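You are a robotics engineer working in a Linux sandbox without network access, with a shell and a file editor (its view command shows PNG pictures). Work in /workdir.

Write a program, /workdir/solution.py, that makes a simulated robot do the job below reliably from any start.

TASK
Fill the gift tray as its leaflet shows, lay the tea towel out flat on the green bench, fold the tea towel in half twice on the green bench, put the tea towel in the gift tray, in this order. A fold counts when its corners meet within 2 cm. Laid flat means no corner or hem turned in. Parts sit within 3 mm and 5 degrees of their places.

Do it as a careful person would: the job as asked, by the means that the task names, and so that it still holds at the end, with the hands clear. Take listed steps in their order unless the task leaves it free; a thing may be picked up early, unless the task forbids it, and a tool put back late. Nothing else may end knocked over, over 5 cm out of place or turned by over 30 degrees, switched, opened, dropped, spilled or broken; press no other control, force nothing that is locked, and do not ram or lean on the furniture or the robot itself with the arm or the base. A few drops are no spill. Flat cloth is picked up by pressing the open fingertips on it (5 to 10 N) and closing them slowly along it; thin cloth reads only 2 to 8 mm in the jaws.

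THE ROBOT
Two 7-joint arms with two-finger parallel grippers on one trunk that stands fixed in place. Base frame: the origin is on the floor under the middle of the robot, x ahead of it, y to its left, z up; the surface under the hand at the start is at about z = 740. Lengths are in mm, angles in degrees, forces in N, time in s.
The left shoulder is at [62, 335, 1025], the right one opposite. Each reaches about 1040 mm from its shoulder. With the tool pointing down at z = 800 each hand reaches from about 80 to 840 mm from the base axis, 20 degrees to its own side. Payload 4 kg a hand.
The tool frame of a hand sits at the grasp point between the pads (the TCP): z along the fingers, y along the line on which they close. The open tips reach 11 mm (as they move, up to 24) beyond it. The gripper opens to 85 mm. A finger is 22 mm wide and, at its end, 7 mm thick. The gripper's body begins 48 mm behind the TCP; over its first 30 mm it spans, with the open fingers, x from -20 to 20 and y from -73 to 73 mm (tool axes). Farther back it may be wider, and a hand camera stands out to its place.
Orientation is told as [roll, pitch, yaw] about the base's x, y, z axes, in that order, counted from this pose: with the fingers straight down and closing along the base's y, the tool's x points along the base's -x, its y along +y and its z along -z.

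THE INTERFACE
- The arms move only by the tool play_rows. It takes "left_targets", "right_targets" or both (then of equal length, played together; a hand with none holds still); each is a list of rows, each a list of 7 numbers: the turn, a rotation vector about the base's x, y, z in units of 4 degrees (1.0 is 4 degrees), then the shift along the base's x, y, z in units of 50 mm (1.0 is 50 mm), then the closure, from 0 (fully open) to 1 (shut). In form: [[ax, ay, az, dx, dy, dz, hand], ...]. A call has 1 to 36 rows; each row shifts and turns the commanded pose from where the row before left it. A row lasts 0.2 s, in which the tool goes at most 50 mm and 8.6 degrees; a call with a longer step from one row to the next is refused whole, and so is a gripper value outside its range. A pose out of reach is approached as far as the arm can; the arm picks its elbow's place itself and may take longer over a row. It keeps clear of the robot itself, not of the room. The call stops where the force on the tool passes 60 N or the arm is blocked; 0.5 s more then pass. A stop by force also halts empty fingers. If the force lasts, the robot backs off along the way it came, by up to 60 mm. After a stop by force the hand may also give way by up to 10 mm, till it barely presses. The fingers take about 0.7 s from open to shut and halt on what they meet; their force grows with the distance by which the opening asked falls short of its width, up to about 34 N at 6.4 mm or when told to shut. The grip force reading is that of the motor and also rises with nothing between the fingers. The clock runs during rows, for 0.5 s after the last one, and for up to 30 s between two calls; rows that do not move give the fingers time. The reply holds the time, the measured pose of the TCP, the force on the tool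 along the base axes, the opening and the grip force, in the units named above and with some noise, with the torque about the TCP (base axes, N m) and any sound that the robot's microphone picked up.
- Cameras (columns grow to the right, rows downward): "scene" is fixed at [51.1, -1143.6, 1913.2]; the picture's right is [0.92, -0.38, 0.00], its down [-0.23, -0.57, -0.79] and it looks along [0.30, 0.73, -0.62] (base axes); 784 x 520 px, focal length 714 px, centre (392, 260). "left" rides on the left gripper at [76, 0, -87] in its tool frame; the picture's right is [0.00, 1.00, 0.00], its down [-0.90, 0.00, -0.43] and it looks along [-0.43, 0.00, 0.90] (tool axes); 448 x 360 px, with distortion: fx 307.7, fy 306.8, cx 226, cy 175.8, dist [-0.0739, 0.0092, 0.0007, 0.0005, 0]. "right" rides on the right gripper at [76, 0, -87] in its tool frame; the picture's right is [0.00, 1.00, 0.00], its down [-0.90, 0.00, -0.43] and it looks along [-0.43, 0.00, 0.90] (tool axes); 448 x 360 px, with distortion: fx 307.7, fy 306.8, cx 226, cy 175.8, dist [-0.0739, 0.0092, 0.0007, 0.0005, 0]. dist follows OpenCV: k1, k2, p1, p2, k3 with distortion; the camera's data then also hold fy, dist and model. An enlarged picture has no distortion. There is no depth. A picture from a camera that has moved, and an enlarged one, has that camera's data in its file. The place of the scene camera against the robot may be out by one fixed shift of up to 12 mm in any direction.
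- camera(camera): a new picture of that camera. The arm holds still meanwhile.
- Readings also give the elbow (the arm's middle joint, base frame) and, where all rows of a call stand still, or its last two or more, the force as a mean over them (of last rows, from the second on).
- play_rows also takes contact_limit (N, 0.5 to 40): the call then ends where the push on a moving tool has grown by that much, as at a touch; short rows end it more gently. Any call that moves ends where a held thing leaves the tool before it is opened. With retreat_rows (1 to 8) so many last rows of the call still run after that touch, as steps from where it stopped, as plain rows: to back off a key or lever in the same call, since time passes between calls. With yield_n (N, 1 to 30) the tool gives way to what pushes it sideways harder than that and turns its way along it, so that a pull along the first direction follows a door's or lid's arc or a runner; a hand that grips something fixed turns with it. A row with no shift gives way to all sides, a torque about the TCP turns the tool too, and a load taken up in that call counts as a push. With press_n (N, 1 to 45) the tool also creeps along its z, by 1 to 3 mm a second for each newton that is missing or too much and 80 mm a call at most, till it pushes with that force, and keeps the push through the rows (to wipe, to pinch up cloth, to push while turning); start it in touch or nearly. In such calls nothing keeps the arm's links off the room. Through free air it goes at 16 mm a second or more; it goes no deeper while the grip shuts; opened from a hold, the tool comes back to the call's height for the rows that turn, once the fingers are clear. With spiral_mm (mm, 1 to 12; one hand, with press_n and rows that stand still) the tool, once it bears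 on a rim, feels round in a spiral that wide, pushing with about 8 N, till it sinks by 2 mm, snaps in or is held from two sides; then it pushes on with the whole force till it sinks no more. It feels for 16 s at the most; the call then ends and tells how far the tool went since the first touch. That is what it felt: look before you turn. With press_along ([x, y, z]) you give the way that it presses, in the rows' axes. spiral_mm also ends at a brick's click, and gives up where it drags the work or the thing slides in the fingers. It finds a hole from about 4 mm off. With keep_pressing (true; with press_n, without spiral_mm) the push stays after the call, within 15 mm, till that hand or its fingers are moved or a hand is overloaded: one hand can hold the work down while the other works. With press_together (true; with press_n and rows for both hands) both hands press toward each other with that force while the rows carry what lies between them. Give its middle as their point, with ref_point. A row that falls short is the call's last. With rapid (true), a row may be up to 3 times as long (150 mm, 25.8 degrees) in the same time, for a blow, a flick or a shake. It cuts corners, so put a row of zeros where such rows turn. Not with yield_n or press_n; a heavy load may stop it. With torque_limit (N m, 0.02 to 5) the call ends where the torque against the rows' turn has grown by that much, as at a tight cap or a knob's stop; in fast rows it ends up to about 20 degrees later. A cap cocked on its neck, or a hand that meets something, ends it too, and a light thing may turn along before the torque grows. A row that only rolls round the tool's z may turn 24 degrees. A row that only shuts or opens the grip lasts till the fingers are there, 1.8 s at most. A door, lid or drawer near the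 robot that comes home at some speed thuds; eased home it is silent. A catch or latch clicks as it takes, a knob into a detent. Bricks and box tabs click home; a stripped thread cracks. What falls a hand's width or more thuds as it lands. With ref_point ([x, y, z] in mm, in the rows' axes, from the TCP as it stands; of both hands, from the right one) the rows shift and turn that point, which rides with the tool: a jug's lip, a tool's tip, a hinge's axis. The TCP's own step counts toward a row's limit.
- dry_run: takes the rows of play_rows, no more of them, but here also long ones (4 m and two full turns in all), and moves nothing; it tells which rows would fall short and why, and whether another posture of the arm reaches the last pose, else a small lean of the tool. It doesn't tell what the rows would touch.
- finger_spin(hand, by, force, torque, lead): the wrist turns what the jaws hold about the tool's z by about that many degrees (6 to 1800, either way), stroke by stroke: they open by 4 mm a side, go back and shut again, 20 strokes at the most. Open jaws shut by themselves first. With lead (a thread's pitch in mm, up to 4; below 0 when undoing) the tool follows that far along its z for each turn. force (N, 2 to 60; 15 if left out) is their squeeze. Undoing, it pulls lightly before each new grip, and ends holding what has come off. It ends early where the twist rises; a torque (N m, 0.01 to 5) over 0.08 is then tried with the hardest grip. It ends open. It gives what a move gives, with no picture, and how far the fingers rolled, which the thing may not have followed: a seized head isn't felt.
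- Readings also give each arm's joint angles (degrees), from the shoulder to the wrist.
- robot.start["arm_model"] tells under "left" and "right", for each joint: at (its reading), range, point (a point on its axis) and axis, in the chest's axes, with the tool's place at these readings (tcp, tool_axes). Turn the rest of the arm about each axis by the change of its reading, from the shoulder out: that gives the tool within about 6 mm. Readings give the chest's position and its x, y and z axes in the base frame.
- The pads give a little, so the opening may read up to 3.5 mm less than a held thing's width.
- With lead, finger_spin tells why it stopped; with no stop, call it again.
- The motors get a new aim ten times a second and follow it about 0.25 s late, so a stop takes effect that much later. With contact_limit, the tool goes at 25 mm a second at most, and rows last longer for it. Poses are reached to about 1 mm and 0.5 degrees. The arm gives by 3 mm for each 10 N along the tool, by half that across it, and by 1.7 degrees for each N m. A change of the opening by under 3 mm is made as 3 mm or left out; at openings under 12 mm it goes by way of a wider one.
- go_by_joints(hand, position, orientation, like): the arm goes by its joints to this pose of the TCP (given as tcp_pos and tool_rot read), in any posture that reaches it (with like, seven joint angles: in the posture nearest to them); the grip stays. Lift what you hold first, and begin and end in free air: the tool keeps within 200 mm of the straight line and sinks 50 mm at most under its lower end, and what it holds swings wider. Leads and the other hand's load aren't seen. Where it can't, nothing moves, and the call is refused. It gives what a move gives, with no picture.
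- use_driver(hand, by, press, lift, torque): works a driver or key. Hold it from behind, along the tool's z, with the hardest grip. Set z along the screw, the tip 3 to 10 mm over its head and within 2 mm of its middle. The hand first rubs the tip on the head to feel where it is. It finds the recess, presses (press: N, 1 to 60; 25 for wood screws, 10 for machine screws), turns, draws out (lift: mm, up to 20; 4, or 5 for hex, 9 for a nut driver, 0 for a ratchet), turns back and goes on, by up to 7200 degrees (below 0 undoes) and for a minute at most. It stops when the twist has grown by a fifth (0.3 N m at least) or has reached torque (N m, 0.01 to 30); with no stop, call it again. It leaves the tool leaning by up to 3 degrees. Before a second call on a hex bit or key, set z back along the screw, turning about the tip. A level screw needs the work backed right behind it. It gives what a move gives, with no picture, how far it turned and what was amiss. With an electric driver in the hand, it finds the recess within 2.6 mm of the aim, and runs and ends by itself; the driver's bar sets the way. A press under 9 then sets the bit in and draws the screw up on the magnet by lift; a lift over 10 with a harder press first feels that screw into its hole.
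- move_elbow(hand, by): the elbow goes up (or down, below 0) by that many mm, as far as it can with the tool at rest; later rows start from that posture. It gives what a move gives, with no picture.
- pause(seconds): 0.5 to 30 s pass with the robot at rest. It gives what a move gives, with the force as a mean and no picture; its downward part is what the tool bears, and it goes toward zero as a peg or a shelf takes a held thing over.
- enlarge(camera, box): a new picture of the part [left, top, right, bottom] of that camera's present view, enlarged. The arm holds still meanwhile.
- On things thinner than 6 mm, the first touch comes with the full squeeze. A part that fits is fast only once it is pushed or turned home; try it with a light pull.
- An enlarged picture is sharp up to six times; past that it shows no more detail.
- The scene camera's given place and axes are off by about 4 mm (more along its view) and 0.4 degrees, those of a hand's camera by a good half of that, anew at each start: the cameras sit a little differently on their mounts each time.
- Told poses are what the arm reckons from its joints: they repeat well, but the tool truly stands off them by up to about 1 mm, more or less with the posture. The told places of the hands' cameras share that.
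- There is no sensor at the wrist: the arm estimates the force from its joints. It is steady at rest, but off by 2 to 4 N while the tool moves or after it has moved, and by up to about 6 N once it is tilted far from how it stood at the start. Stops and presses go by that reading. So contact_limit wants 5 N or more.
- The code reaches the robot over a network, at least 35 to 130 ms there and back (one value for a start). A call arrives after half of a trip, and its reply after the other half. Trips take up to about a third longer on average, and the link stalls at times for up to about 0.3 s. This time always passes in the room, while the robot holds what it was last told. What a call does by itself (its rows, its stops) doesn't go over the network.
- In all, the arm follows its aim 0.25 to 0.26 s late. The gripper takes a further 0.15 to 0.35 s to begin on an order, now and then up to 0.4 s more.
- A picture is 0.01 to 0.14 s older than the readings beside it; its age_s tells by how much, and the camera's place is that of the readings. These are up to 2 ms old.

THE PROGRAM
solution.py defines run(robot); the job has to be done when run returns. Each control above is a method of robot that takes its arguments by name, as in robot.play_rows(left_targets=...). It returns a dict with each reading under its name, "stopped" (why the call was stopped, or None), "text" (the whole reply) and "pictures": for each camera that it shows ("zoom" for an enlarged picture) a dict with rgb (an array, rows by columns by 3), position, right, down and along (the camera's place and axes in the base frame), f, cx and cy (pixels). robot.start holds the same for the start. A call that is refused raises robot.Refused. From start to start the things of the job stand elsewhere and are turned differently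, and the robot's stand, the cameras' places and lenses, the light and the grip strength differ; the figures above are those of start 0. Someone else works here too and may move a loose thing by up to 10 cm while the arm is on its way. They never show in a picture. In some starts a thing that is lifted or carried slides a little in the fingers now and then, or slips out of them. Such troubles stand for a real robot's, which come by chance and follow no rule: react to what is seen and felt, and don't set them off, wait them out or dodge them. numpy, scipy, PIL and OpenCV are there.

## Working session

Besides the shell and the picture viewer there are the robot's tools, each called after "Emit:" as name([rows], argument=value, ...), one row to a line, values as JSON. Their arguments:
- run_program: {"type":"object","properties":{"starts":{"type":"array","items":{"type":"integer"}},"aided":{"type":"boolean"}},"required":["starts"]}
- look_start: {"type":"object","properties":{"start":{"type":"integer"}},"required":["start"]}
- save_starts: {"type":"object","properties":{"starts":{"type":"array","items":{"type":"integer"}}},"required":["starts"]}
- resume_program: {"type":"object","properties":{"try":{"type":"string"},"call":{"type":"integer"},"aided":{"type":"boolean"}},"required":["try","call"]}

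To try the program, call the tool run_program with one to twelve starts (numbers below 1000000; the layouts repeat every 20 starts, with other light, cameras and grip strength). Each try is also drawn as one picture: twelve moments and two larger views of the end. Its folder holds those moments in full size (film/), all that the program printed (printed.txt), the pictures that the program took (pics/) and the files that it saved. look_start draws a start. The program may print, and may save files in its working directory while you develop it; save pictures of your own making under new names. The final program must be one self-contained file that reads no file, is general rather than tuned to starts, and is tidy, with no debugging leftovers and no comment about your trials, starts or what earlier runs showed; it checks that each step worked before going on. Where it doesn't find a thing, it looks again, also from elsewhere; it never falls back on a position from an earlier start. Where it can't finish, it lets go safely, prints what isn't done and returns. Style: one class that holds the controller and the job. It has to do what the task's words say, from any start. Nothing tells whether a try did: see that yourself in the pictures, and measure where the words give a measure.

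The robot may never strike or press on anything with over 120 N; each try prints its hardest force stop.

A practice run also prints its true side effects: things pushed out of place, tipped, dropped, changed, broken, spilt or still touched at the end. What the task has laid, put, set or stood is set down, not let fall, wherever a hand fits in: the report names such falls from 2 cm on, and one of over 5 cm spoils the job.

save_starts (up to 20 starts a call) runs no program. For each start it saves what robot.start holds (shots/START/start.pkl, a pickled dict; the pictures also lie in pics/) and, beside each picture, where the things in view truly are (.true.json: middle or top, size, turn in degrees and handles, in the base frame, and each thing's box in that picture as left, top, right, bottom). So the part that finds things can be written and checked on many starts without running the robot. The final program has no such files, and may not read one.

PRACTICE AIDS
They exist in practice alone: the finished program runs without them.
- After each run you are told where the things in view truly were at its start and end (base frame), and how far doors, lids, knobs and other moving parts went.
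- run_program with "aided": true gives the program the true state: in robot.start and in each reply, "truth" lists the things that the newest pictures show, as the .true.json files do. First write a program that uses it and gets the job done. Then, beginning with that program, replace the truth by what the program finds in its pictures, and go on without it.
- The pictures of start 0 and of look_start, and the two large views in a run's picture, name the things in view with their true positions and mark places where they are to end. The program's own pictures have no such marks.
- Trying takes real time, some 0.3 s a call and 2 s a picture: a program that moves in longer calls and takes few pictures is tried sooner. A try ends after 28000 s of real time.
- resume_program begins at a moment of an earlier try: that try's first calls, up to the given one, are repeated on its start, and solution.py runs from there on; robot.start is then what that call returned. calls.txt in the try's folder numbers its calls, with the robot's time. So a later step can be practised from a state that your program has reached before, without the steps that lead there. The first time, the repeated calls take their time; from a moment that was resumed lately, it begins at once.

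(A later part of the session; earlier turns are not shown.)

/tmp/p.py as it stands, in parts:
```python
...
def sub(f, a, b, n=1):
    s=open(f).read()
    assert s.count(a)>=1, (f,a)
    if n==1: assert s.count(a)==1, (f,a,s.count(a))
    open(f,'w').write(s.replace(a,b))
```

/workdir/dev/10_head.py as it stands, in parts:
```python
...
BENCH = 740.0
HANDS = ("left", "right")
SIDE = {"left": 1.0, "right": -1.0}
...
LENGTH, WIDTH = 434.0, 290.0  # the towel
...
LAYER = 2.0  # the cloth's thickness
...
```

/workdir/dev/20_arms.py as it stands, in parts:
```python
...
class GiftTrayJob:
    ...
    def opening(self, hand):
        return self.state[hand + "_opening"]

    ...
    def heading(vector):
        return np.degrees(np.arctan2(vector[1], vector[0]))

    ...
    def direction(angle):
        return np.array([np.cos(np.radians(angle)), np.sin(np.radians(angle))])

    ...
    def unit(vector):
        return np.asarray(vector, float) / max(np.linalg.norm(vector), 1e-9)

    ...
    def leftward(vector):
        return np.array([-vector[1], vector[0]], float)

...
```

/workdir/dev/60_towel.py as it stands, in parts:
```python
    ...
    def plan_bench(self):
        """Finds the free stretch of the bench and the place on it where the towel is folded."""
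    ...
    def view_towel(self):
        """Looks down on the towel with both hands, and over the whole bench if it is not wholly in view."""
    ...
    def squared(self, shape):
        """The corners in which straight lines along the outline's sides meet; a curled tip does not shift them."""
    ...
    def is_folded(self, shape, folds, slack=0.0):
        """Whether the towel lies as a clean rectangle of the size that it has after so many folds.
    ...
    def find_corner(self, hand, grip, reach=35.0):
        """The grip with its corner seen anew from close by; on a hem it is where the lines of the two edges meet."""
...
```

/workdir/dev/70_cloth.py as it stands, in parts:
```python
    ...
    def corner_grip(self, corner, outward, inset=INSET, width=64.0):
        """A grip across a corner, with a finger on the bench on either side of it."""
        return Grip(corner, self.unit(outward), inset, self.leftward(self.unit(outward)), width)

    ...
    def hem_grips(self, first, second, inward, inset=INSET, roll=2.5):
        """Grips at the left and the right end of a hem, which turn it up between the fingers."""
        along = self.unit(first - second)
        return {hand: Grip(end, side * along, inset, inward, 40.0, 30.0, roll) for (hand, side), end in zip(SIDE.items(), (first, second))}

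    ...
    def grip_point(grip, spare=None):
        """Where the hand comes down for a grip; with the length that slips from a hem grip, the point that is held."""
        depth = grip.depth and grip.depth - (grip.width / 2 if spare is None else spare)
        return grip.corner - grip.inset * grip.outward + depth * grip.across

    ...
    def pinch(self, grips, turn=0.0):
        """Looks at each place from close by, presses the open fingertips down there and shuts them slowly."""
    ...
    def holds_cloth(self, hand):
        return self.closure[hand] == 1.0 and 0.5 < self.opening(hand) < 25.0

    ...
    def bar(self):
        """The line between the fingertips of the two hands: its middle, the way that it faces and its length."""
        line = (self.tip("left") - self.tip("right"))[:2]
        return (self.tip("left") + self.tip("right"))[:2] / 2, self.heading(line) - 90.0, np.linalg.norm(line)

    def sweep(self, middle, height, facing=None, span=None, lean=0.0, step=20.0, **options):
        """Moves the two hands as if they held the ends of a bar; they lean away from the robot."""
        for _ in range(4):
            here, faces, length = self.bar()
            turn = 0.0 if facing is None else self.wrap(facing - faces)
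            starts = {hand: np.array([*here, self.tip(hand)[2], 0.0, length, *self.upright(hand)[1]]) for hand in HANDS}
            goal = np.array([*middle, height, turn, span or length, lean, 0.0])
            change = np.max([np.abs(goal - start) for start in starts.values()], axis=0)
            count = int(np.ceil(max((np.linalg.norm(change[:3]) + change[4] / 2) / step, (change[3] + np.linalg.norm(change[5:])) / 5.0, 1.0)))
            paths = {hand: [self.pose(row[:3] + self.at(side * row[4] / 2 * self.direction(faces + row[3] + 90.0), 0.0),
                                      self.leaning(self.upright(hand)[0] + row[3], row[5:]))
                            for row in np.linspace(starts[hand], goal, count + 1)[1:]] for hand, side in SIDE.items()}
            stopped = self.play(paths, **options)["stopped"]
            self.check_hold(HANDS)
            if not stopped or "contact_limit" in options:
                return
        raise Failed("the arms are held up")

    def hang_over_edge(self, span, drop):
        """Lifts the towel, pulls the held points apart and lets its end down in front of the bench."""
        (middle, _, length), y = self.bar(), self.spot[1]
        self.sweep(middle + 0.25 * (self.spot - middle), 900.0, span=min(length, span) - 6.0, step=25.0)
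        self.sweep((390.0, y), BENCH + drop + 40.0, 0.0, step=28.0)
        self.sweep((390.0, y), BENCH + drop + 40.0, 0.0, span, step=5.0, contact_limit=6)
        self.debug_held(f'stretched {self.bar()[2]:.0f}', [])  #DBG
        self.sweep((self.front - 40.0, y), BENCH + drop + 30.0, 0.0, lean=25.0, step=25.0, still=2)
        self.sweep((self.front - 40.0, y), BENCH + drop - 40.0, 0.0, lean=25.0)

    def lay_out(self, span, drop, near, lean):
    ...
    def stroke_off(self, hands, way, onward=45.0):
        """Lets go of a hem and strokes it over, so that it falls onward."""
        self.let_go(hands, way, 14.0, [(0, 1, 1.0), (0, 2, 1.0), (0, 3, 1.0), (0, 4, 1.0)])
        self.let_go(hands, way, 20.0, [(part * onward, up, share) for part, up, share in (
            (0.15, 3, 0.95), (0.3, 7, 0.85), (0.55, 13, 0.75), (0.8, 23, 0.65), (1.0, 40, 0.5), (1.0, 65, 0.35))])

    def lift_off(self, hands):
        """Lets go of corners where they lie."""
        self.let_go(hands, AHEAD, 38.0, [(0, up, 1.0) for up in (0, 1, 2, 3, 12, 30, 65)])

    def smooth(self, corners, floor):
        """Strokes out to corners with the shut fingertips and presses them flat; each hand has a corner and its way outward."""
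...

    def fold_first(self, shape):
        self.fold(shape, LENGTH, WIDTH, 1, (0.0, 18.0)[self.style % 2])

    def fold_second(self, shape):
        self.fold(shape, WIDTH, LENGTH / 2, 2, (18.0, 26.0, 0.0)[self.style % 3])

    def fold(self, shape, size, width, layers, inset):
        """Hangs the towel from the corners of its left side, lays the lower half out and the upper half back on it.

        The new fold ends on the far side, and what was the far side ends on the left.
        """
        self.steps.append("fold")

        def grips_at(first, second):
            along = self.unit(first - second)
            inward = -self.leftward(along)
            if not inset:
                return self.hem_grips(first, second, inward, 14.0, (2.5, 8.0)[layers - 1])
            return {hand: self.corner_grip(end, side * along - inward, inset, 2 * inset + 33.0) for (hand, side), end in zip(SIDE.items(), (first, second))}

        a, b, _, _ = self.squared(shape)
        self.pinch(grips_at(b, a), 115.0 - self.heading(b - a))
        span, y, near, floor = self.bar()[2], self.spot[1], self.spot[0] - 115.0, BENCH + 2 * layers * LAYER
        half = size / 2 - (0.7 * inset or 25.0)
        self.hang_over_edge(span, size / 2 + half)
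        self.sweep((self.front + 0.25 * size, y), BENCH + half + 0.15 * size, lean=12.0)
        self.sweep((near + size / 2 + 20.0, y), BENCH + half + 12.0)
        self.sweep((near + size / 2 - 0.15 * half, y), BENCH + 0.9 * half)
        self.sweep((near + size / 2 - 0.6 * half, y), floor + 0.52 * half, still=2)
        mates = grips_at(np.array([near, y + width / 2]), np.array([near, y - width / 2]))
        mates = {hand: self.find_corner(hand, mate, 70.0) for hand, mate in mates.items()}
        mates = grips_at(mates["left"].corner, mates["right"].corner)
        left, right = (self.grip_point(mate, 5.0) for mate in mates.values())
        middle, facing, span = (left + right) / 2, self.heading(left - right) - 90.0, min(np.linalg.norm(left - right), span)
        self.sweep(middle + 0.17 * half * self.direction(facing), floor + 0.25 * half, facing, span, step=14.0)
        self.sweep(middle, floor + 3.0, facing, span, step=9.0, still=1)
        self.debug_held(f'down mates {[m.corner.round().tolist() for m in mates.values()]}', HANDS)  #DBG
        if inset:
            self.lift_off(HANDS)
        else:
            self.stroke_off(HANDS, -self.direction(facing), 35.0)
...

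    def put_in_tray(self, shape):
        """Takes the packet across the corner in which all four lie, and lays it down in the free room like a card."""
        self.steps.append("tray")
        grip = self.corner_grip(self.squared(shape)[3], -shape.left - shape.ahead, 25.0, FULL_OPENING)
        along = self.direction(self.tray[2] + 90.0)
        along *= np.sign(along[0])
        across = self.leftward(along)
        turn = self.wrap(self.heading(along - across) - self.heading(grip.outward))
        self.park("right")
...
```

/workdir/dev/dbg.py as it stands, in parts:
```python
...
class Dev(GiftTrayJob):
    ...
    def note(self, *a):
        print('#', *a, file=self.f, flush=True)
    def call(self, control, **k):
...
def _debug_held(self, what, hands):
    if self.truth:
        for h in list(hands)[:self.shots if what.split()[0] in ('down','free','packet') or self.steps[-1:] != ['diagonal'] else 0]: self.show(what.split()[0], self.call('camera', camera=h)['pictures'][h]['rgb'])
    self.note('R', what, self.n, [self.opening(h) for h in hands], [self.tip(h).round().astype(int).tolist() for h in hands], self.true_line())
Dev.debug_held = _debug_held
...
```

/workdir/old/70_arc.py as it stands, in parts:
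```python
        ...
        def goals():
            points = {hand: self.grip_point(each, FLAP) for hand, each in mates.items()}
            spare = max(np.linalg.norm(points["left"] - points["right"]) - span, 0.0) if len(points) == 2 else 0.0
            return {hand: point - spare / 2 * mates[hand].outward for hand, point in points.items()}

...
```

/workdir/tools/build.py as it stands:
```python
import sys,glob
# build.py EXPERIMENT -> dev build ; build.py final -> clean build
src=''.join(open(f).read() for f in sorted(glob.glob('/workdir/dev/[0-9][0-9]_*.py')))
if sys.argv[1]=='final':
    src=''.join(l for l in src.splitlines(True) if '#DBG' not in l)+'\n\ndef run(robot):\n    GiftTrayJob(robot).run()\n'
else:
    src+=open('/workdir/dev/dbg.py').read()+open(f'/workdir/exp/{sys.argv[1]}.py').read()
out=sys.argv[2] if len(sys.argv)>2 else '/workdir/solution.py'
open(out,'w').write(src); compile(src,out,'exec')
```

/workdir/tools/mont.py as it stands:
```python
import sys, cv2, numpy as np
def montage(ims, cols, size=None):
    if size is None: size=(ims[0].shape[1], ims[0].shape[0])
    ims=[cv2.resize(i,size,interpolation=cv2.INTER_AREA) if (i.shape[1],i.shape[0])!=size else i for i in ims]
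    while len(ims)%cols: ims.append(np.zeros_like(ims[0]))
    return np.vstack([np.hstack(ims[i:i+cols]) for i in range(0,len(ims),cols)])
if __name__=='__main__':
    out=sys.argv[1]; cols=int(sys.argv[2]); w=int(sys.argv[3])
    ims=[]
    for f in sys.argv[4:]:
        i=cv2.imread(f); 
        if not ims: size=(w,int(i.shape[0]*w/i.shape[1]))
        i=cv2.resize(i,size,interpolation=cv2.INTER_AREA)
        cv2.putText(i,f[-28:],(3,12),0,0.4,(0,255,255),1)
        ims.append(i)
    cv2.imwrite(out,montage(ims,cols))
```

```bash
cd /workdir && sed -n '/zone/,/HALF/p' runs/064_start7/log.txt | cut -c1-300 | head -70; cat tools/seq.py; cat tools/r.sh
```

```text
# R zone [-468.  144.] [ 455. -135.] 656.0
[15 t394]  L p[450.1 55.3 1118.6] a[-90 8 0] F[0.5 -0.4 1.2] o84.8 g0.2 j3=42 j7=-113 ey=149 R p[449.2 -323.3 1121.1] a[90 8 0] F[-1.9 -0.1 1.4] o85.2 g0.1 j3=26 j7=-92 ey=-297 
# saved 002_shape
# R view TRUE [[301,116,741],[584,106,747],[586,-319,741],[297,-315,741]] open 0.98 top 750 d [283,289,431,425,520,510]
[18 t399]  L p[568.9 104.0 969.3] a[180 0 2] F[0.7 -0.7 -0.2] o84.8 g0.1 j3=9 j7=-17 ey=220 R p[308.3 106.3 970.8] a[180 0 3] F[-1.1 -0.4 1.1] o85.2 g0.1 j3=-6 j7=-64 ey=-148 
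[19 t401]  L p[569.2 104.8 871.8] a[180 0 2] F[1.3 1.0 1.0] o84.8 g0.0 j3=8 j7=-16 ey=207 R p[308.5 105.5 872.7] a[180 0 3] F[-2.9 -0.7 1.7] o85.2 g0.1 j3=-5 j7=-65 ey=-117 
# saved 003_corner
# corner [583.5 113.5] [583.7 113.3] true minus seen [[0.0, -7.0, 7.0], [-283.0, 3.0, 1.0]]
# saved 004_corner
# corner [294.7 114.9] [299.8 116.2] true minus seen [[1.0, -0.0, 1.0], [284.0, -10.0, 7.0]]
[22 t402]  L p[570.0 105.0 797.5] a[180 0 2] F[1.0 -2.2 -1.0] o40.0 g0.0 j3=7 j7=-15 ey=196 R p[313.9 107.2 797.7] a[-180 0 2] F[-0.5 0.2 1.5] o40.4 g0.2 j3=-4 j7=-65 ey=-85 
[23 t404]  L p[569.5 103.7 766.9] a[180 0 2] F[2.7 -0.8 1.4] o40.0 g0.1 j3=7 j7=-15 ey=191 R p[313.4 107.0 767.0] a[180 0 2] F[-0.2 -0.4 0.7] o40.4 g0.1 j3=-4 j7=-65 ey=-72 
[24 t405] {'press_n': 8, 'press_along': [0.0, 0.0, -1.0]} L p[569.3 103.6 763.2] a[180 0 2] F[-0.9 0.4 7.4] o40.4 g1.0 j3=7 j7=-15 ey=189 R p[314.7 108.1 762.7] a[180 0 2] F[-0.5 -2.2 8.9] o41.2 g0.9 j3=-4 j7=-65 ey=-70 
[25 t407] {'press_n': 8, 'press_along': [0.0, 0.0, -1.0]} L p[570.7 94.9 765.2] a[180 0 3] F[0.6 1.3 9.6] o7.6 g2.9 j3=6 j7=-15 ey=187 R p[315.3 100.2 765.4] a[180 0 2] F[-1.2 2.5 8.2] o1.9 g12.5 j3=-4 j7=-65 ey=-75 
[26 t419]  L p[571.0 95.1 765.7] a[180 0 3] F[0.4 0.2 0.2] o2.9 g3.8 j3=6 j7=-15 ey=188 
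# R again [(7.6, 2.9)] [(2.9, 3.8)]
# saved 005_pinched
# saved 006_pinched
# R pinched 28 [2.9, 1.9] [[571, 94, 742], [315, 99, 741]] TRUE [[300,99,741],[575,95,751],[608,-291,741],[317,-307,741]] open 0.93 top 759 d [275,291,406,388,497,478]
[29 t421]  L p[569.4 36.0 919.6] a[180 0 0] F[1.3 0.3 0.4] o2.9 g2.9 j3=10 j7=-25 ey=169 R p[319.4 38.5 919.8] a[180 0 0] F[0.5 -0.9 -1.2] o1.9 g12.7 j3=-6 j7=-58 ey=-188 
[30 t425]  L p[390.1 -9.9 1211.4] a[-90 0 0] F[1.4 -1.0 -0.9] o2.9 g3.2 j3=29 j7=-128 ey=173 R p[390.8 -260.0 1212.8] a[-90 0 0] F[-1.8 -0.9 0.1] o1.9 g12.3 j3=1 j7=79 ey=-328 
[31 t426] {'contact_limit': 6} L p[390.2 -7.8 1213.6] a[-90 0 0] F[2.3 -1.5 -1.0] o2.9 g3.0 j3=28 j7=-128 ey=174 R p[389.1 -262.9 1213.4] a[-90 0 0] F[0.3 0.1 -0.6] o1.9 g12.6 j3=2 j7=79 ey=-329 
# R stretched 255 31 [] [] TRUE [[389,-278,1189],[390,-7,1198],[417,11,773],[381,-273,769]] open 0.05 top 1206 d [271,286,420,426,507,505]
[32 t431]  L p[230.6 -7.8 1202.4] a[-90 0 -22] F[2.1 -1.5 -2.0] o2.9 g3.4 j3=20 j7=-140 ey=211 R p[244.0 -261.8 1202.4] a[-90 0 -20] F[-1.7 -1.0 0.9] o1.9 g12.5 j3=-96 j7=61 ey=-403 right hand out of reach, approached as far as the arm can: row 7 (row 7: joint 6 at its end (1 is at the shoulder); sh
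[33 t432]  L p[207.9 -7.4 1130.7] a[-92 -2 -25] F[2.1 0.6 -0.3] o2.9 g4.0 j3=18 j7=-134 ey=222 R p[208.0 -261.3 1130.5] a[-93 -1 -25] F[-3.4 -1.0 2.1] o1.9 g12.9 j3=-104 j7=57 ey=-418 
[34 t435]  L p[352.3 -8.8 1020.5] a[-93 0 -12] F[2.1 -2.8 -0.8] o2.9 g3.6 j3=20 j7=-122 ey=172 R p[352.0 -262.7 1020.2] a[-93 -1 -12] F[-2.1 -0.2 1.4] o1.9 g12.3 j3=-72 j7=53 ey=-445 
[35 t438]  L p[576.7 -7.6 968.2] a[-93 0 0] F[1.7 -0.4 0.7] o2.9 g4.0 j3=22 j7=-112 ey=129 R p[577.5 -261.7 968.1] a[-93 0 0] F[-0.7 -0.2 0.7] o1.9 g12.1 j3=-56 j7=53 ey=-440 
[36 t439]  L p[527.2 -7.5 937.2] a[-93 0 0] F[1.5 -0.3 -0.5] o2.9 g2.9 j3=22 j7=-112 ey=129 R p[527.3 -262.0 938.1] a[-93 0 0] F[-0.7 -1.6 0.5] o1.9 g12.6 j3=-59 j7=48 ey=-455 
[37 t441]  L p[442.1 -8.3 868.7] a[-93 0 0] F[3.0 -0.9 -0.2] o2.9 g3.6 j3=21 j7=-115 ey=121 R p[442.8 -262.3 867.2] a[-93 0 0] F[-0.5 0.4 0.8] o1.9 g12.8 j3=-58 j7=38 ey=-462 
# saved 007_corner
# corner [340.  10.] [304.  16.] true minus seen [[1.0, -3.0, 6.0], [138.0, -24.0, 113.0]]
# saved 008_corner
# corner [ 340. -280.] [ 302. -281.] true minus seen [[1.0, 2.0, 12.0], [140.0, 3.0, 104.0]]
[40 t443]  L p[361.4 -4.6 815.4] a[-93 0 0] F[2.5 -2.7 0.9] o2.9 g2.6 j3=20 j7=-118 ey=110 R p[358.8 -260.1 816.7] a[-94 0 0] F[-1.0 0.9 1.8] o1.9 g12.3 j3=-52 j7=24 ey=-434 
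[41 t446]  L p[329.3 -4.7 771.3] a[-93 0 0] F[3.3 -1.0 -0.1] o2.9 g3.4 j3=17 j7=-118 ey=90 R p[327.6 -261.0 770.6] a[-94 0 0] F[-0.3 0.4 2.2] o1.9 g12.8 j3=-38 j7=8 ey=-397 
# saved 009_down
# saved 010_down
# R down mates [[304.0, 16.0], [302.0, -281.0]] 43 [2.9, 1.9] [[329, -5, 747], [328, -261, 746]] TRUE [[327,-277,747],[329,-4,755],[300,12,746],[304,-282,748]] open 0.52 top 764 d [273,294,24,34,290,279]
[44 t447]  L p[329.7 -4.5 775.9] a[-93 0 0] F[2.2 -0.2 -0.9] o13.7 g0.1 j3=18 j7=-119 ey=93 R p[328.2 -260.6 774.7] a[-94 0 0] F[-1.0 -0.5 -0.9] o13.9 g0.1 j3=-40 j7=9 ey=-400 
[45 t449]  L p[293.4 -4.4 840.7] a[-93 0 0] F[2.6 0.0 0.1] o19.6 g0.0 j3=22 j7=-125 ey=130 R p[292.6 -261.1 839.8] a[-94 0 0] F[-1.3 -0.2 0.1] o19.9 g0.1 j3=-60 j7=23 ey=-428 
# saved 011_free
# saved 012_free
# R free 47 [19.6, 19.9] [[293, -4, 817], [293, -261, 816]] TRUE [[314,-275,744],[317,9,751],[300,12,746],[302,-282,743]] open 0.52 top 758 d [284,294,14,18,287,291]
[48 t450]  L p[334.1 -7.5 827.3] a[-94 -1 -13] F[1.8 -1.6 -0.1] o0.0 g20.3 j3=17 j7=-113 ey=114 R p[332.2 -257.0 827.5] a[-93 0 -14] F[-1.5 -0.9 0.6] o0.0 g20.2 j3=-58 j7=34 ey=-466 
[49 t452]  L p[333.3 -8.6 778.1] a[-93 0 -13] F[2.9 1.3 -0.5] o0.0 g19.8 j3=15 j7=-111 ey=93 R p[331.8 -256.6 777.8] a[-93 -1 -14] F[-3.1 -1.2 1.8] o0.0 g20.6 j3=-50 j7=29 ey=-454 
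[50 t453]  L p[314.5 11.0 771.1] a[-93 -1 -13] F[2.0 -1.3 1.0] o0.0 g20.2 j3=14 j7=-108 ey=103 R p[312.8 -276.5 772.4] a[-93 -1 -13] F[-0.6 -1.8 0.8] o0.0 g20.4 j3=-49 j7=29 ey=-463 
[51 t454] {'press_n': 8, 'press_along': [0.0, 0.0, -1.0]} L p[314.3 10.6 766.1] a[-93 -1 -13] F[1.4 0.4 9.6] o0.0 g20.2 j3=14 j7=-108 ey=100 R p[312.8 -276.7 766.8] a[-93 -1 -14] F[-1.8 -1.5 2.8] o0.0 g20.3 j3=-48 j7=28 ey=-462 
[52 t456]  L p[314.7 11.2 822.0] a[-93 -1 -13] F[2.6 -2.4 -0.2] o0.0 g20.4 j3=16 j7=-111 ey=124 R p[312.6 -276.4 826.7] a[-93 -1 -13] F[-1.3 -0.4 1.1] o0.0 g20.4 j3=-57 j7=36 ey=-471 
[53 t456]  L p[314.9 11.0 900.4] a[-93 -1 -13] F[2.1 0.1 -2.2] o0.0 g20.2 j3=19 j7=-116 ey=158 R p[312.7 -276.0 900.1] a[-93 -1 -13] F[-1.1 -0.5 0.0] o0.0 g20.2 j3=-68 j7=43 ey=-474 
[54 t462]  L p[448.9 53.9 1119.1] a[-90 8 0] F[2.8 0.7 -0.2] o85.2 g0.0 j3=26 j7=-120 ey=177 R p[449.9 -324.4 1120.3] a[90 8 0] F[-0.2 -0.4 0.8] o85.2 g0.1 j3=-46 j7=-108 ey=-385 
# saved 013_shape
# R view TRUE [[314,-275,744],[315,11,750],[300,12,745],[302,-282,743]] open 0.52 top 758 d [286,294,14,16,287,293]
# R folded? 1 [299. 216. 300. 211.] gaps [6. 1. 3. 1.] 1.013 [0.98, 0.98, 0.99, 0.95]
# R HALF 56
#!/usr/bin/env python3
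"""seq.py RUN [starts...]: one compact line per towel step"""
import sys,re,glob
run=sys.argv[1]; ds=[f'runs/{run}_start{s}' for s in sys.argv[2:]] or sorted(glob.glob(f'runs/{run}_*'))
for d in ds:
    out=[]; cur=''; last=''; img=''
    for l in open(d+'/log.txt'):
        l=l.strip()
        if l.startswith('# saved') and 'shape' in l: img=l.split()[2][:3]
        if not l.startswith('# R ') and 'real time' not in l: continue
        w=l[4:]
        if w.startswith('view'):
            m=re.search(r'open (\S+) top (\d+) d (.*)',w); last=f'{img} {m[1]} {m[3]}' if m else img
        elif w.startswith('STATE'):
            out.append(cur); p=w.split(); cur=f'  [{last}] f{p[4]}:'
        elif w.startswith('pinched'): cur+=' P'+re.search(r'\[[^\]]*\]',w)[0].replace(' ','')
        elif w.startswith('tail'): cur+=' t'+w.split()[-1]
        elif w.startswith('stretched'): cur+=' S'+w.split()[1]
        elif w.startswith('way'): cur+=' '+w
        elif w.startswith('again'): cur+=' (again)'
        elif w.startswith('TROUBLE'): cur+=' !'+' '.join(w.split()[-3:])
        elif w.startswith('style'): cur+=w
        elif 'real time' in l: cur+=' '+l[2:]
    out.append(cur+f' END [{last}]'); print(d[5:],'\n'.join(out))
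#!/bin/bash
# r.sh RUN START [pattern] [cols] [width] : result lines and a montage of one try
cd /workdir; d=runs/$1_start$2; echo "== $d"
grep -e '^# R ' -e 'left the' -e REFUSED -e 'real time' $d/log.txt | sed -e 's/np.float64//g' -e 's/^\(\[[0-9]* t[0-9]*\]\).*stopped in/\1 STOP/' -e 's/; the commanded.*//' -e 's/^# R //' | cut -c1-190 | uniq
[ -n "$3" ] && python3 tools/mont.py view/$2.png ${4:-5} ${5:-320} $(ls $d/*.jpg | grep -E "$3")
```

```bash
cd /workdir && cat /tmp/p.py; python3 - <<'E'
exec(open('/tmp/p.py').read())
sub('dev/70_cloth.py','''return self.closure[hand] == 1.0 and 0.5 < self.opening(hand) < 25.0''','''return self.closure[hand] == 1.0 and 0.5 < self.opening(hand) < 25.0 and self.state[hand + "_gripper_force"] > 1.5''')
E
cat > exp/m6.py <<'E'
def experiment(j):
    j.refind(); j.plan_bench(); j.style=1
    shape=j.view_towel(); j.is_folded(shape,1); j.note('R HALF',j.n)
    j.fold_second(shape)
    shape=j.view_towel(); j.is_folded(shape,2); j.note('R PACKET',j.n)
    j.put_in_tray(shape)
E
python3 tools/build.py m6
```

```text
import re
def sub(f, a, b, n=1):
    s=open(f).read()
    assert s.count(a)>=1, (f,a)
    if n==1: assert s.count(a)==1, (f,a,s.count(a))
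    open(f,'w').write(s.replace(a,b))
```

Emit:
resume_program(try="064_start7", call=350, aided=true)

```text
start 7: the program ran to its end; ended at 507 s after 25 calls; force stops 0; side effects: gift towel is still touched; picture: runs/065_start7/film.png
truly, at the start (base frame, mm): gift tray middle [419.0, 304.0, 755.0], turned -96.0 degrees; candle tin middle [538.0, 96.0, 761.0], turned -69.0 degrees; match jar middle [608.0, 135.0, 769.0], turned -74.0 degrees; beeswax votive middle [452.0, 69.0, 765.0], turned 117.0 degrees; tin lid middle [286.0, 15.0, 746.0], turned -87.0 degrees; jar cork middle [370.0, 39.0, 751.0], turned 32.0 degrees; tea towel middle [380.0, -123.0, 761.0], its own corners [[476.0, -21.0, 751.0], [485.0, -76.0, 746.0], [312.0, -248.0, 741.0], [407.0, -42.0, 762.0]], 21% lying open; green bench top [588.0, -244.0, 740.0], turned -90.0 degrees; gift tray top [422.0, 342.0, 744.0], turned -96.0 degrees; gift tray leaflet middle [761.0, 136.0, 873.0], turned -94.0 degrees
truly, at the end (base frame, mm): gift tray middle [419.0, 304.0, 755.0], turned -96.0 degrees; match jar middle [406.0, 209.0, 777.0], turned -74.0 degrees; beeswax votive middle [325.0, 217.0, 773.0], turned 117.0 degrees; tea towel middle [398.0, -126.0, 745.0], its own corners [[298.0, -253.0, 744.0], [323.0, -7.0, 773.0], [302.0, 12.0, 754.0], [284.0, -255.0, 742.0]], 44% lying open; green bench top [588.0, -244.0, 740.0], turned -90.0 degrees; gift tray top [423.0, 342.0, 744.0], turned -96.0 degrees; gift tray leaflet middle [761.0, 136.0, 873.0], turned -94.0 degrees
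CRASH ~~~~~~~~^^^^^^^^^^^^^^^^^^^^^^^^^^^^^^^^^^^^^^^^^^^^^
  File "solution.py", line 1048, in pinch
    self.check_hold(grips)
    ~~~~~~~~~~~~~~~^^^^^^^
  File "solution.py", line 1075, in check_hold
    raise Failed("the towel is not in the fingers")
<run_path>.Failed: the towel is not in the fingers
```

```bash
cd /workdir; sed -n '/HALF/,$p' runs/065_start7/log.txt | cut -c1-300 | head -24; python3 tools/mont.py view/a.png 2 600 runs/065_start7/*corner.jpg runs/065_start7/*pinched.jpg
```

```text
# R HALF 15
[16 t492]  L p[494.3 -2.9 970.3] a[44 0 0] F[1.7 0.7 1.5] o85.2 g0.1 j3=-14 j7=92 ey=211 R p[315.5 -0.6 968.7] a[134 0 0] F[0.4 -1.0 0.5] o85.2 g0.0 j3=1 j7=-98 ey=-223 
[17 t493]  L p[495.3 -2.8 861.2] a[45 0 0] F[0.8 0.0 1.5] o85.2 g0.1 j3=-12 j7=90 ey=191 R p[316.7 -2.1 860.8] a[135 0 0] F[-1.2 -0.2 0.1] o85.2 g0.0 j3=1 j7=-96 ey=-176 
# saved 003_corner
# corner [514.   15.5] [515.1  20.4] true minus seen [[-200.0, -9.0, 10.0], [-215.0, -8.0, 5.0]]
# saved 004_corner
# corner [298.   17.4] [301.5  11.9] true minus seen [[-2.0, 0.0, 5.0], [13.0, -1.0, 10.0]]
[20 t495]  L p[495.9 2.7 786.3] a[44 0 0] F[2.6 -0.5 0.8] o85.2 g0.0 j3=-12 j7=90 ey=176 R p[319.7 -6.0 786.2] a[135 0 0] F[-0.5 0.2 0.6] o85.2 g0.2 j3=1 j7=-95 ey=-138 
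[21 t496]  L p[496.4 1.6 755.5] a[44 0 0] F[1.0 0.2 2.1] o85.2 g0.1 j3=-12 j7=90 ey=170 R p[319.4 -6.8 755.3] a[134 0 0] F[-1.7 -1.3 2.3] o85.2 g0.0 j3=2 j7=-95 ey=-118 
[22 t498] {'press_n': 8, 'press_along': [0.0, 0.0, -1.0]} L p[496.4 1.6 750.7] a[44 0 0] F[0.9 1.4 4.4] o85.2 g0.0 j3=-12 j7=89 ey=168 R p[320.4 -5.9 751.2] a[134 0 -1] F[0.3 -1.2 6.9] o85.6 g0.6 j3=2 j7=-95 ey=-115 
[23 t507] {'press_n': 8, 'press_along': [0.0, 0.0, -1.0]} L p[497.3 1.7 763.8] a[45 0 0] F[2.5 2.6 7.3] o0.0 g8.0 j3=-12 j7=89 ey=171 R p[320.7 -5.9 765.1] a[134 0 -1] F[-0.2 -1.0 8.2] o4.3 g16.2 j3=2 j7=-95 ey=-123 
# saved 005_pinched
# saved 006_pinched
# R pinched 25 [0.0, 4.3] [[497, 2, 740], [321, -6, 741]] TRUE [[298,-253,744],[323,-7,773],[302,12,754],[284,-255,742]] open 0.44 top 777 d [249,268,14,34,265,253]
# Traceback (most recent call last):
  File "solution.py", line 1415, in run
    try: experiment(j)
         ~~~~~~~~~~^^^
  File "solution.py", line 1487, in experiment
    j.fold_second(shape)
    ~~~~~~~~~~~~~^^^^^^^
  File "solution.py", line 1273, in fold_second
    self.fold(shape, WIDTH, LENGTH / 2, 2, (18.0, 26.0, 0.0)[self.style % 3])
    ~~~~~~~~~^^^^^^^^^^^^^^^^^^^^^^^^^^^^^^^^^^^^^^^^^^^^^^^^^^^^^^^^^^^^^^^^
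```

View /workdir/view/a.png

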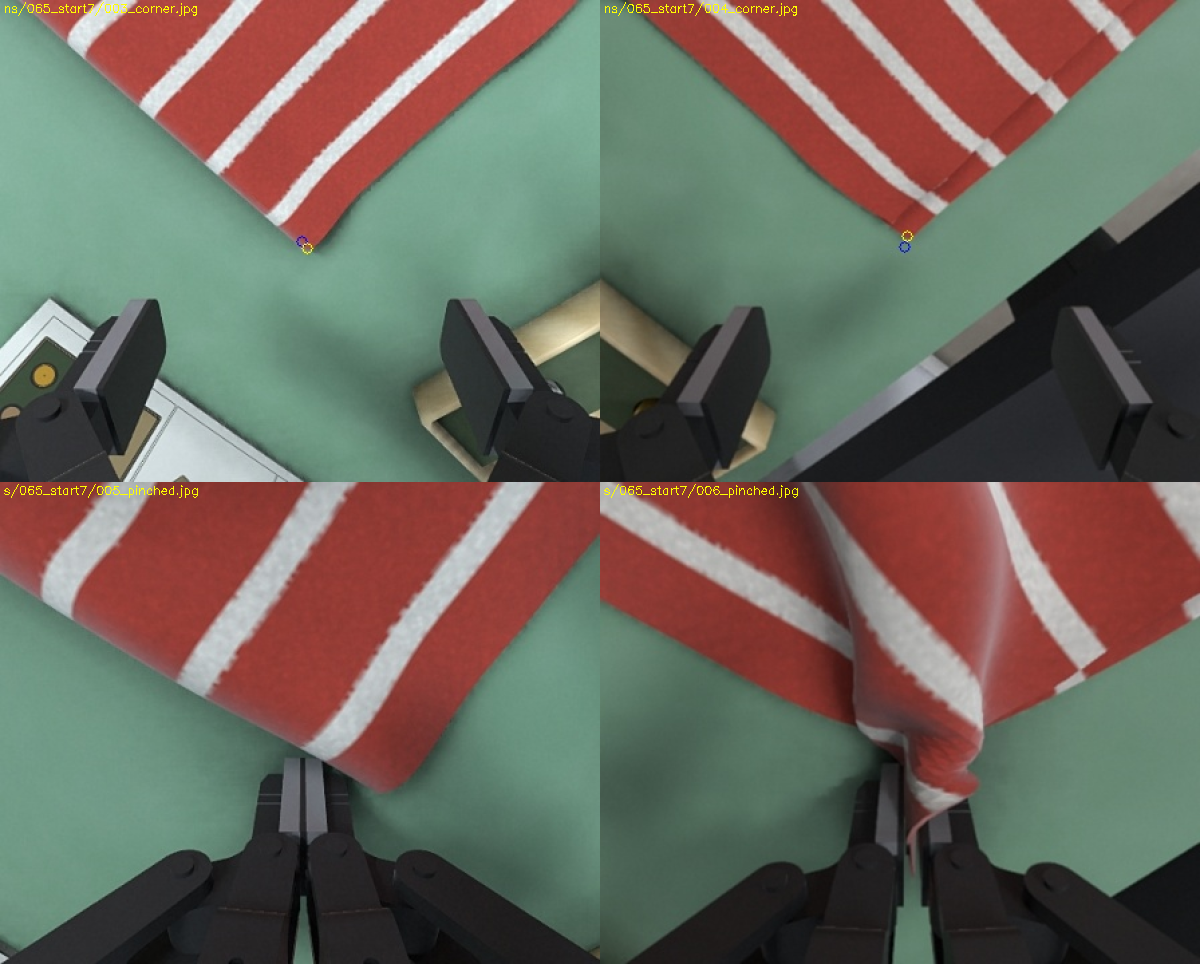

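```bash
cd /workdir && python3 - <<'E'
exec(open('/tmp/p.py').read())
f='dev/70_cloth.py'
s=open(f).read()
a=s.index('    def fold_first(self, shape):'); b=s.index('    def put_in_tray(self, shape):')
new='''    def fold_first(self, shape):
        self.fold(shape, LENGTH, WIDTH, 1, ((), HANDS)[self.style % 2])

    def fold_second(self, shape):
        self.fold(shape, WIDTH, LENGTH / 2, 2, (["right"], ["right"], ())[self.style % 3])

    def fold(self, shape, size, width, layers, across):
        """Hangs the towel from the corners of its left side, lays the lower half out and the upper half back on it.

        The new fold ends on the far side, and what was the far side ends on the left.
        """
        self.steps.append("fold")

        def grips_at(first, second):
            along = self.unit(first - second)
            inward = -self.leftward(along)
            grips = self.hem_grips(first, second, inward, (14.0, 18.0)[layers - 1], (2.5, 6.0)[layers - 1])
            return {hand: self.corner_grip(grip.corner, grip.outward - inward, 18.0, 69.0) if hand in across else grip for hand, grip in grips.items()}

        a, b, _, _ = self.squared(shape)
        self.pinch(grips_at(b, a), 115.0 - self.heading(b - a))
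        span, y, near, floor = self.bar()[2], self.spot[1], self.spot[0] - 115.0, BENCH + 2 * layers * LAYER
        half = size / 2 - 16.0
        self.hang_over_edge(span, size / 2 + half)
        self.sweep((self.front + 0.25 * size, y), BENCH + half + 0.15 * size, lean=12.0)
        self.sweep((near + size / 2 + 20.0, y), BENCH + half + 12.0)
        self.sweep((near + size / 2 - 0.15 * half, y), BENCH + 0.9 * half)
        self.sweep((near + size / 2 - 0.6 * half, y), floor + 0.52 * half, still=2)
        mates = grips_at(np.array([near, y + width / 2]), np.array([near, y - width / 2]))
        mates = {hand: self.find_corner(hand, mate, 70.0) for hand, mate in mates.items()}
        mates = grips_at(mates["left"].corner, mates["right"].corner)
        left, right = (self.grip_point(mate, 13.0) for mate in mates.values())
        middle, facing, span = (left + right) / 2, self.heading(left - right) - 90.0, min(np.linalg.norm(left - right), span)
        self.sweep(middle + 0.17 * half * self.direction(facing), floor + 0.25 * half, facing, span, step=14.0)
        self.sweep(middle, floor + 3.0, facing, span, step=9.0, still=1)
        self.debug_held(f'down mates {[m.corner.round().tolist() for m in mates.values()]}', HANDS)  #DBG
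        if len(across) < 2:
            self.stroke_off([hand for hand in HANDS if hand not in across], -self.direction(facing), 35.0)
        if across:
            self.lift_off(across)
        self.debug_held('free', HANDS)  #DBG
        self.smooth({hand: (mate.corner, self.direction(facing + 135.0 * SIDE[hand])) for hand, mate in mates.items()}, floor)

'''
open(f,'w').write(s[:a]+new+s[b:])
E
python3 tools/build.py m6; python3 tools/check.py | grep -v 'unused local'
```

```text
undefined attrs {'shots'}
unused methods {'run'}
unused attrs {'variant'}
unused globals {'json'}
```

Emit:
resume_program(try="064_start7", call=350, aided=true)

```text
start 7: the program ran to its end; ended at 524 s after 36 calls; force stops 0; side effects: gift towel is still touched; picture: runs/066_start7/film.png
truly, at the start (base frame, mm): gift tray middle [419.0, 304.0, 755.0], turned -96.0 degrees; candle tin middle [538.0, 96.0, 761.0], turned -69.0 degrees; match jar middle [608.0, 135.0, 769.0], turned -74.0 degrees; beeswax votive middle [452.0, 69.0, 765.0], turned 117.0 degrees; tin lid middle [286.0, 15.0, 746.0], turned -87.0 degrees; jar cork middle [370.0, 39.0, 751.0], turned 32.0 degrees; tea towel middle [380.0, -123.0, 761.0], its own corners [[476.0, -21.0, 751.0], [485.0, -76.0, 746.0], [312.0, -248.0, 741.0], [407.0, -42.0, 762.0]], 21% lying open; green bench top [588.0, -244.0, 740.0], turned -90.0 degrees; gift tray top [422.0, 342.0, 744.0], turned -96.0 degrees; gift tray leaflet middle [761.0, 136.0, 873.0], turned -94.0 degrees
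truly, at the end (base frame, mm): gift tray middle [419.0, 304.0, 755.0], turned -96.0 degrees; candle tin middle [491.0, 201.0, 769.0], turned -69.0 degrees; match jar middle [406.0, 209.0, 777.0], turned -74.0 degrees; beeswax votive middle [325.0, 217.0, 773.0], turned 117.0 degrees; tin lid middle [491.0, 201.0, 787.0], turned -87.0 degrees; jar cork middle [406.0, 209.0, 808.0], turned 32.0 degrees; tea towel middle [442.0, -165.0, 766.0], its own corners [[424.0, -306.0, 741.0], [398.0, -231.0, 831.0], [402.0, -228.0, 835.0], [404.0, -301.0, 741.0]], 27% lying open; green bench top [588.0, -244.0, 740.0], turned -90.0 degrees; gift tray top [423.0, 342.0, 744.0], turned -96.0 degrees; yellow t-shirt middle [472.0, -568.0, 775.0], its own corners (two of the hem, then the upper outer ends) [[392.0, -564.0, 743.0], [468.0, -546.0, 742.0], [490.0, -667.0, 741.0], [412.0, -496.0, 743.0]], the middle of its top edge [565.0, -621.0, 742.0], 17% lying open; gift tray leaflet middle [761.0, 136.0, 873.0], turned -94.0 degrees
CRASH solution.py", line 1298, in fold
    mates = {hand: self.find_corner(hand, mate, 70.0) for hand, mate in mates.items()}
                   ~~~~~~~~~~~~~~~~^^^^^^^^^^^^^^^^^^
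  File "solution.py", line 989, in find_corner
    raise Failed("the towel was moved")
<run_path>.Failed: the towel was moved
```

```bash
cd /workdir; tools/r.sh 066 7 'shape|pinched|down|free|corner|packet' 5 360
```

```text
== runs/066_start7
zone [-468.  144.] [ 454. -135.] 654.0
view TRUE [[314,-275,744],[315,11,750],[300,12,745],[302,-282,743]] open 0.52 top 758 d [286,294,14,16,287,293]
folded? 1 [300. 216. 300. 211.] gaps [7. 1. 4. 1.] 1.013 [0.98, 0.98, 0.99, 0.95]
HALF 15
again [(7.9, 3.1), (6.0, 4.8)] [(1.9, 24.8), (4.0, 9.3)]
pinched 26 [1.9, 4.0] [[497, -6, 746], [320, 2, 742]] TRUE [[304,-263,744],[313,9,758],[314,6,761],[290,-265,742]] open 0.47 top 772 d [273,273,14,4,270,275]
stretched 177 29 [] [] TRUE [[421,-296,848],[382,-231,1070],[387,-227,1072],[417,-293,832]] open 0.09 top 1084 d [235,251,17,7,237,248]
# real time 193
```

View /workdir/view/7.png

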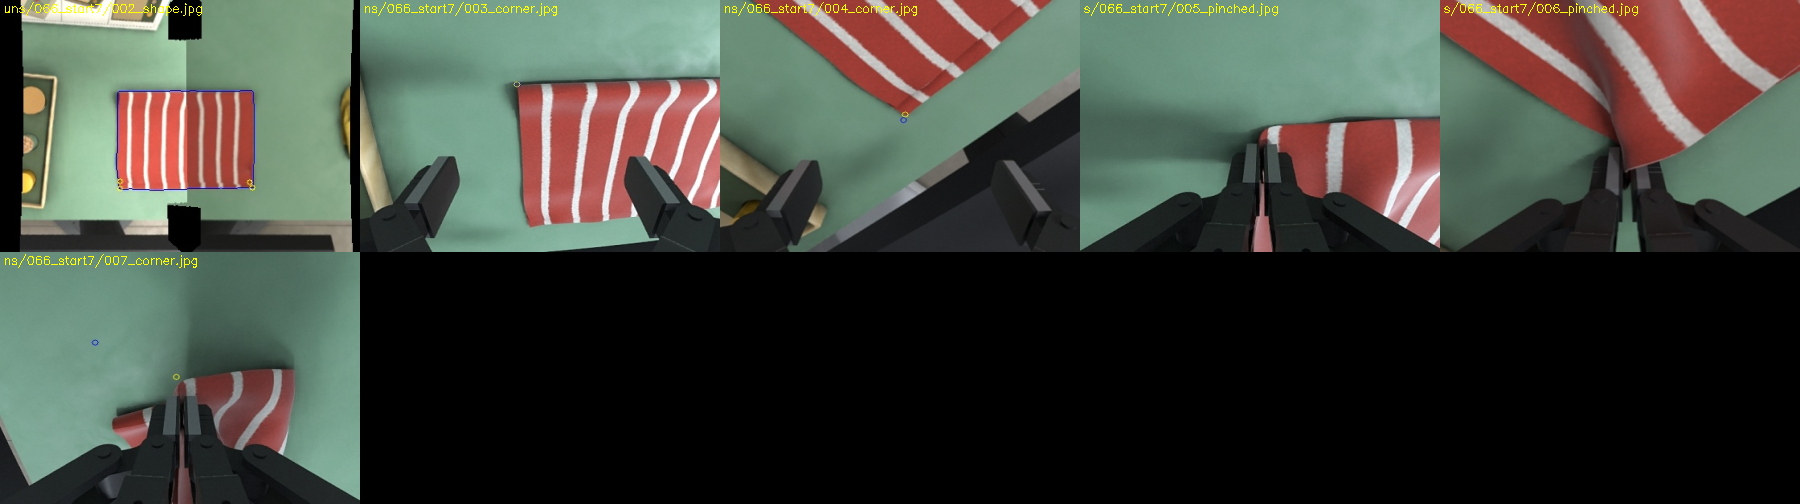

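```bash
cd /workdir && python3 - <<'E'
exec(open('/tmp/p.py').read())
f='dev/70_cloth.py'
sub(f,'''def sweep(self, middle, height, facing=None, span=None, lean=0.0, step=20.0, **options):
        """Moves the two hands as if they held the ends of a bar; they lean away from the robot."""''','''def sweep(self, middle, height, facing=None, span=None, lean=0.0, step=20.0, slope=0.0, **options):
        """Moves the two hands as if they held the ends of a bar; they lean away from the robot, and the right one is lower by slope."""''')
sub(f,'''            goal = np.array([*middle, height, turn, span or length, lean, 0.0])
            change = np.max([np.abs(goal - start) for start in starts.values()], axis=0)''','''            goals = {hand: np.array([*middle, height + side * slope / 2, turn, span or length, lean, 0.0]) for hand, side in SIDE.items()}
            change = np.max([np.abs(goals[hand] - starts[hand]) for hand in HANDS], axis=0)''')
sub(f,'np.linspace(starts[hand], goal, count + 1)','np.linspace(starts[hand], goals[hand], count + 1)')
sub(f,'''def hang_over_edge(self, span, drop):''','''def hang_over_edge(self, span, drop, lean=25.0, slope=0.0):''')
sub(f,'''        self.sweep((self.front - 40.0, y), BENCH + drop + 30.0, 0.0, lean=25.0, step=25.0, still=2)
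        self.sweep((self.front - 40.0, y), BENCH + drop - 40.0, 0.0, lean=25.0)
''','''        self.sweep((self.front - 40.0, y), BENCH + drop + 30.0, 0.0, self.bar()[2] - slope / 8.0, lean, 25.0, slope, still=2)
        self.debug_held('over', [])  #DBG
        self.sweep((self.front - 40.0, y), BENCH + drop - 40.0, 0.0, lean=lean, slope=slope)
''')
sub(f,'''        self.hang_over_edge(span, size / 2 + half)
        self.sweep((self.front + 0.25 * size, y), BENCH + half + 0.15 * size, lean=12.0)
        self.sweep((near + size / 2 + 20.0, y), BENCH + half + 12.0)
        self.sweep((near + size / 2 - 0.15 * half, y), BENCH + 0.9 * half)
        self.sweep((near + size / 2 - 0.6 * half, y), floor + 0.52 * half, still=2)
''','''        lean, slope = ((25.0, 0.0), (42.0, 25.0))[len(across) == 1]
        self.hang_over_edge(span, size / 2 + half, lean, slope)
        self.sweep((self.front + 0.25 * size, y), BENCH + half + 0.15 * size, lean=0.85 * lean, slope=slope)
        self.sweep((near + size / 2 + 20.0, y), BENCH + half + 12.0, lean=0.5 * lean, slope=slope)
        self.debug_held('down far', HANDS)  #DBG
        self.sweep((near + size / 2 - 0.15 * half, y), BENCH + 0.9 * half, lean=0.3 * lean, slope=0.7 * slope)
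        self.sweep((near + size / 2 - 0.6 * half, y), floor + 0.52 * half, slope=0.4 * slope, still=2)
        self.debug_held('down look', HANDS)  #DBG
''')
sub('dev/dbg.py',"""    if self.truth:
        for h in list(hands)""","""    if self.truth:
        if not hands: self.call('camera', camera='left')
        for h in list(hands)""")
E
python3 tools/build.py m6
```

```text
(no output)
```

Emit:
resume_program(try="064_start7", call=350, aided=true)

```text
start 7: the program ran to its end; ended at 591 s after 87 calls; force stops 0; side effects: none; picture: runs/067_start7/film.png
truly, at the start (base frame, mm): gift tray middle [419.0, 304.0, 755.0], turned -96.0 degrees; candle tin middle [538.0, 96.0, 761.0], turned -69.0 degrees; match jar middle [608.0, 135.0, 769.0], turned -74.0 degrees; beeswax votive middle [452.0, 69.0, 765.0], turned 117.0 degrees; tin lid middle [286.0, 15.0, 746.0], turned -87.0 degrees; jar cork middle [370.0, 39.0, 751.0], turned 32.0 degrees; tea towel middle [380.0, -123.0, 761.0], its own corners [[476.0, -21.0, 751.0], [485.0, -76.0, 746.0], [312.0, -248.0, 741.0], [407.0, -42.0, 762.0]], 21% lying open; green bench top [588.0, -244.0, 740.0], turned -90.0 degrees; gift tray top [422.0, 342.0, 744.0], turned -96.0 degrees; gift tray leaflet middle [761.0, 136.0, 873.0], turned -94.0 degrees
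truly, at the end (base frame, mm): gift tray middle [419.0, 304.0, 755.0], turned -96.0 degrees; candle tin middle [491.0, 201.0, 769.0], turned -69.0 degrees; match jar middle [406.0, 209.0, 777.0], turned -74.0 degrees; beeswax votive middle [325.0, 217.0, 773.0], turned 117.0 degrees; tin lid middle [491.0, 201.0, 787.0], turned -87.0 degrees; jar cork middle [406.0, 209.0, 808.0], turned 32.0 degrees; tea towel middle [447.0, 336.0, 757.0], its own corners [[525.0, 263.0, 745.0], [535.0, 283.0, 758.0], [523.0, 274.0, 765.0], [508.0, 256.0, 745.0]], 21% lying open; green bench top [588.0, -244.0, 740.0], turned -90.0 degrees; gift tray top [423.0, 342.0, 744.0], turned -96.0 degrees; yellow t-shirt middle [472.0, -568.0, 775.0], its own corners (two of the hem, then the upper outer ends) [[392.0, -564.0, 743.0], [468.0, -546.0, 742.0], [490.0, -667.0, 741.0], [412.0, -496.0, 743.0]], the middle of its top edge [565.0, -621.0, 742.0], 17% lying open; folded yellow t-shirt middle [460.0, -835.0, 771.0], turned -89.0 degrees; folded yellow t-shirt middle [457.0, -832.0, 750.0], turned -91.0 degrees; gift tray leaflet middle [761.0, 136.0, 873.0], turned -94.0 degrees
```

```bash
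cd /workdir; tools/r.sh 067 7 'shape|pinched|down|free|corner|packet' 5 360
```

```text
== runs/067_start7
zone [-468.  144.] [ 454. -135.] 654.0
view TRUE [[314,-275,744],[315,11,750],[300,12,745],[302,-282,743]] open 0.52 top 758 d [286,294,14,16,287,293]
folded? 1 [300. 216. 300. 211.] gaps [7. 2. 4. 1.] 1.012 [0.98, 0.98, 0.98, 0.95]
HALF 15
pinched 25 [1.9, 4.8] [[497, -4, 742], [317, 2, 741]] TRUE [[310,-263,744],[315,5,757],[306,11,755],[296,-267,743]] open 0.45 top 770 d [268,278,15,11,274,273]
stretched 179 29 [] [] TRUE [[377,-271,834],[385,-229,1070],[381,-234,1068],[380,-272,819]] open 0.09 top 1079 d [240,252,15,7,237,255]
over 31 [] [] TRUE [[232,-231,782],[204,-228,1047],[200,-233,1047],[231,-228,770]] open 0.1 top 1067 d [266,279,12,6,267,278]
down far 36 [1.9, 2.9] [[504, -46, 893], [504, -223, 868]] TRUE [[378,-269,741],[504,-228,885],[500,-233,884],[359,-269,741]] open 0.31 top 906 d [196,204,19,6,191,208]
down look 40 [1.9, 2.9] [[406, -47, 820], [407, -224, 810]] TRUE [[378,-269,741],[401,-229,825],[398,-234,824],[359,-269,741]] open 0.28 top 834 d [96,98,19,6,92,102]
down mates [[331.0, -72.0], [369.0, -264.0]] 46 [1.9, 2.9] [[351, -86, 751], [379, -249, 751]] TRUE [[371,-270,741],[374,-255,766],[372,-260,765],[353,-269,741]] open 0.25 top 785 d [29,32,1
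free 51 [19.9, 37.9] [[316, -92, 820], [379, -249, 817]] TRUE [[371,-269,741],[384,-265,767],[375,-263,757],[352,-269,741]] open 0.26 top 782 d [29,29,19,14,18,41]
view TRUE [[371,-269,741],[386,-269,759],[379,-266,749],[351,-269,741]] open 0.26 top 782 d [23,29,20,13,12,39]
folded? 2 [202. 148. 197. 165.] gaps [10. 14.  8.  7.] 0.997 [0.96, 0.94, 0.92, 0.88]
PACKET 60
again [(7.9, 2.7)] [(4.3, 25.3)]
pinched 71 [4.3] [[369, -251, 742]] TRUE [[361,-264,742],[369,-253,767],[366,-256,761],[358,-265,747]] open 0.23 top 785 d [28,18,6,7,21,26]
packet 75 [4.3] [[462, -114, 1081]] TRUE [[455,-128,1082],[463,-116,1106],[460,-119,1101],[452,-129,1086]] open 0.12 top 1124 d [28,20,5,7,22,26]
down 83 [4.3] [[508, 282, 750]] TRUE [[518,272,750],[509,283,775],[511,279,769],[519,267,753]] open 0.19 top 794 d [29,22,6,7,21,29]
free 85 [38.4] [[508, 283, 815]] TRUE [[525,263,745],[535,283,758],[523,274,765],[508,256,745]] open 0.21 top 781 d [26,31,18,17,23,40]
view TRUE [[525,263,745],[535,283,758],[523,274,765],[508,256,745]] open 0.21 top 781 d [26,31,18,17,23,40]
in tray 1.0 0.92
# real time 410
```

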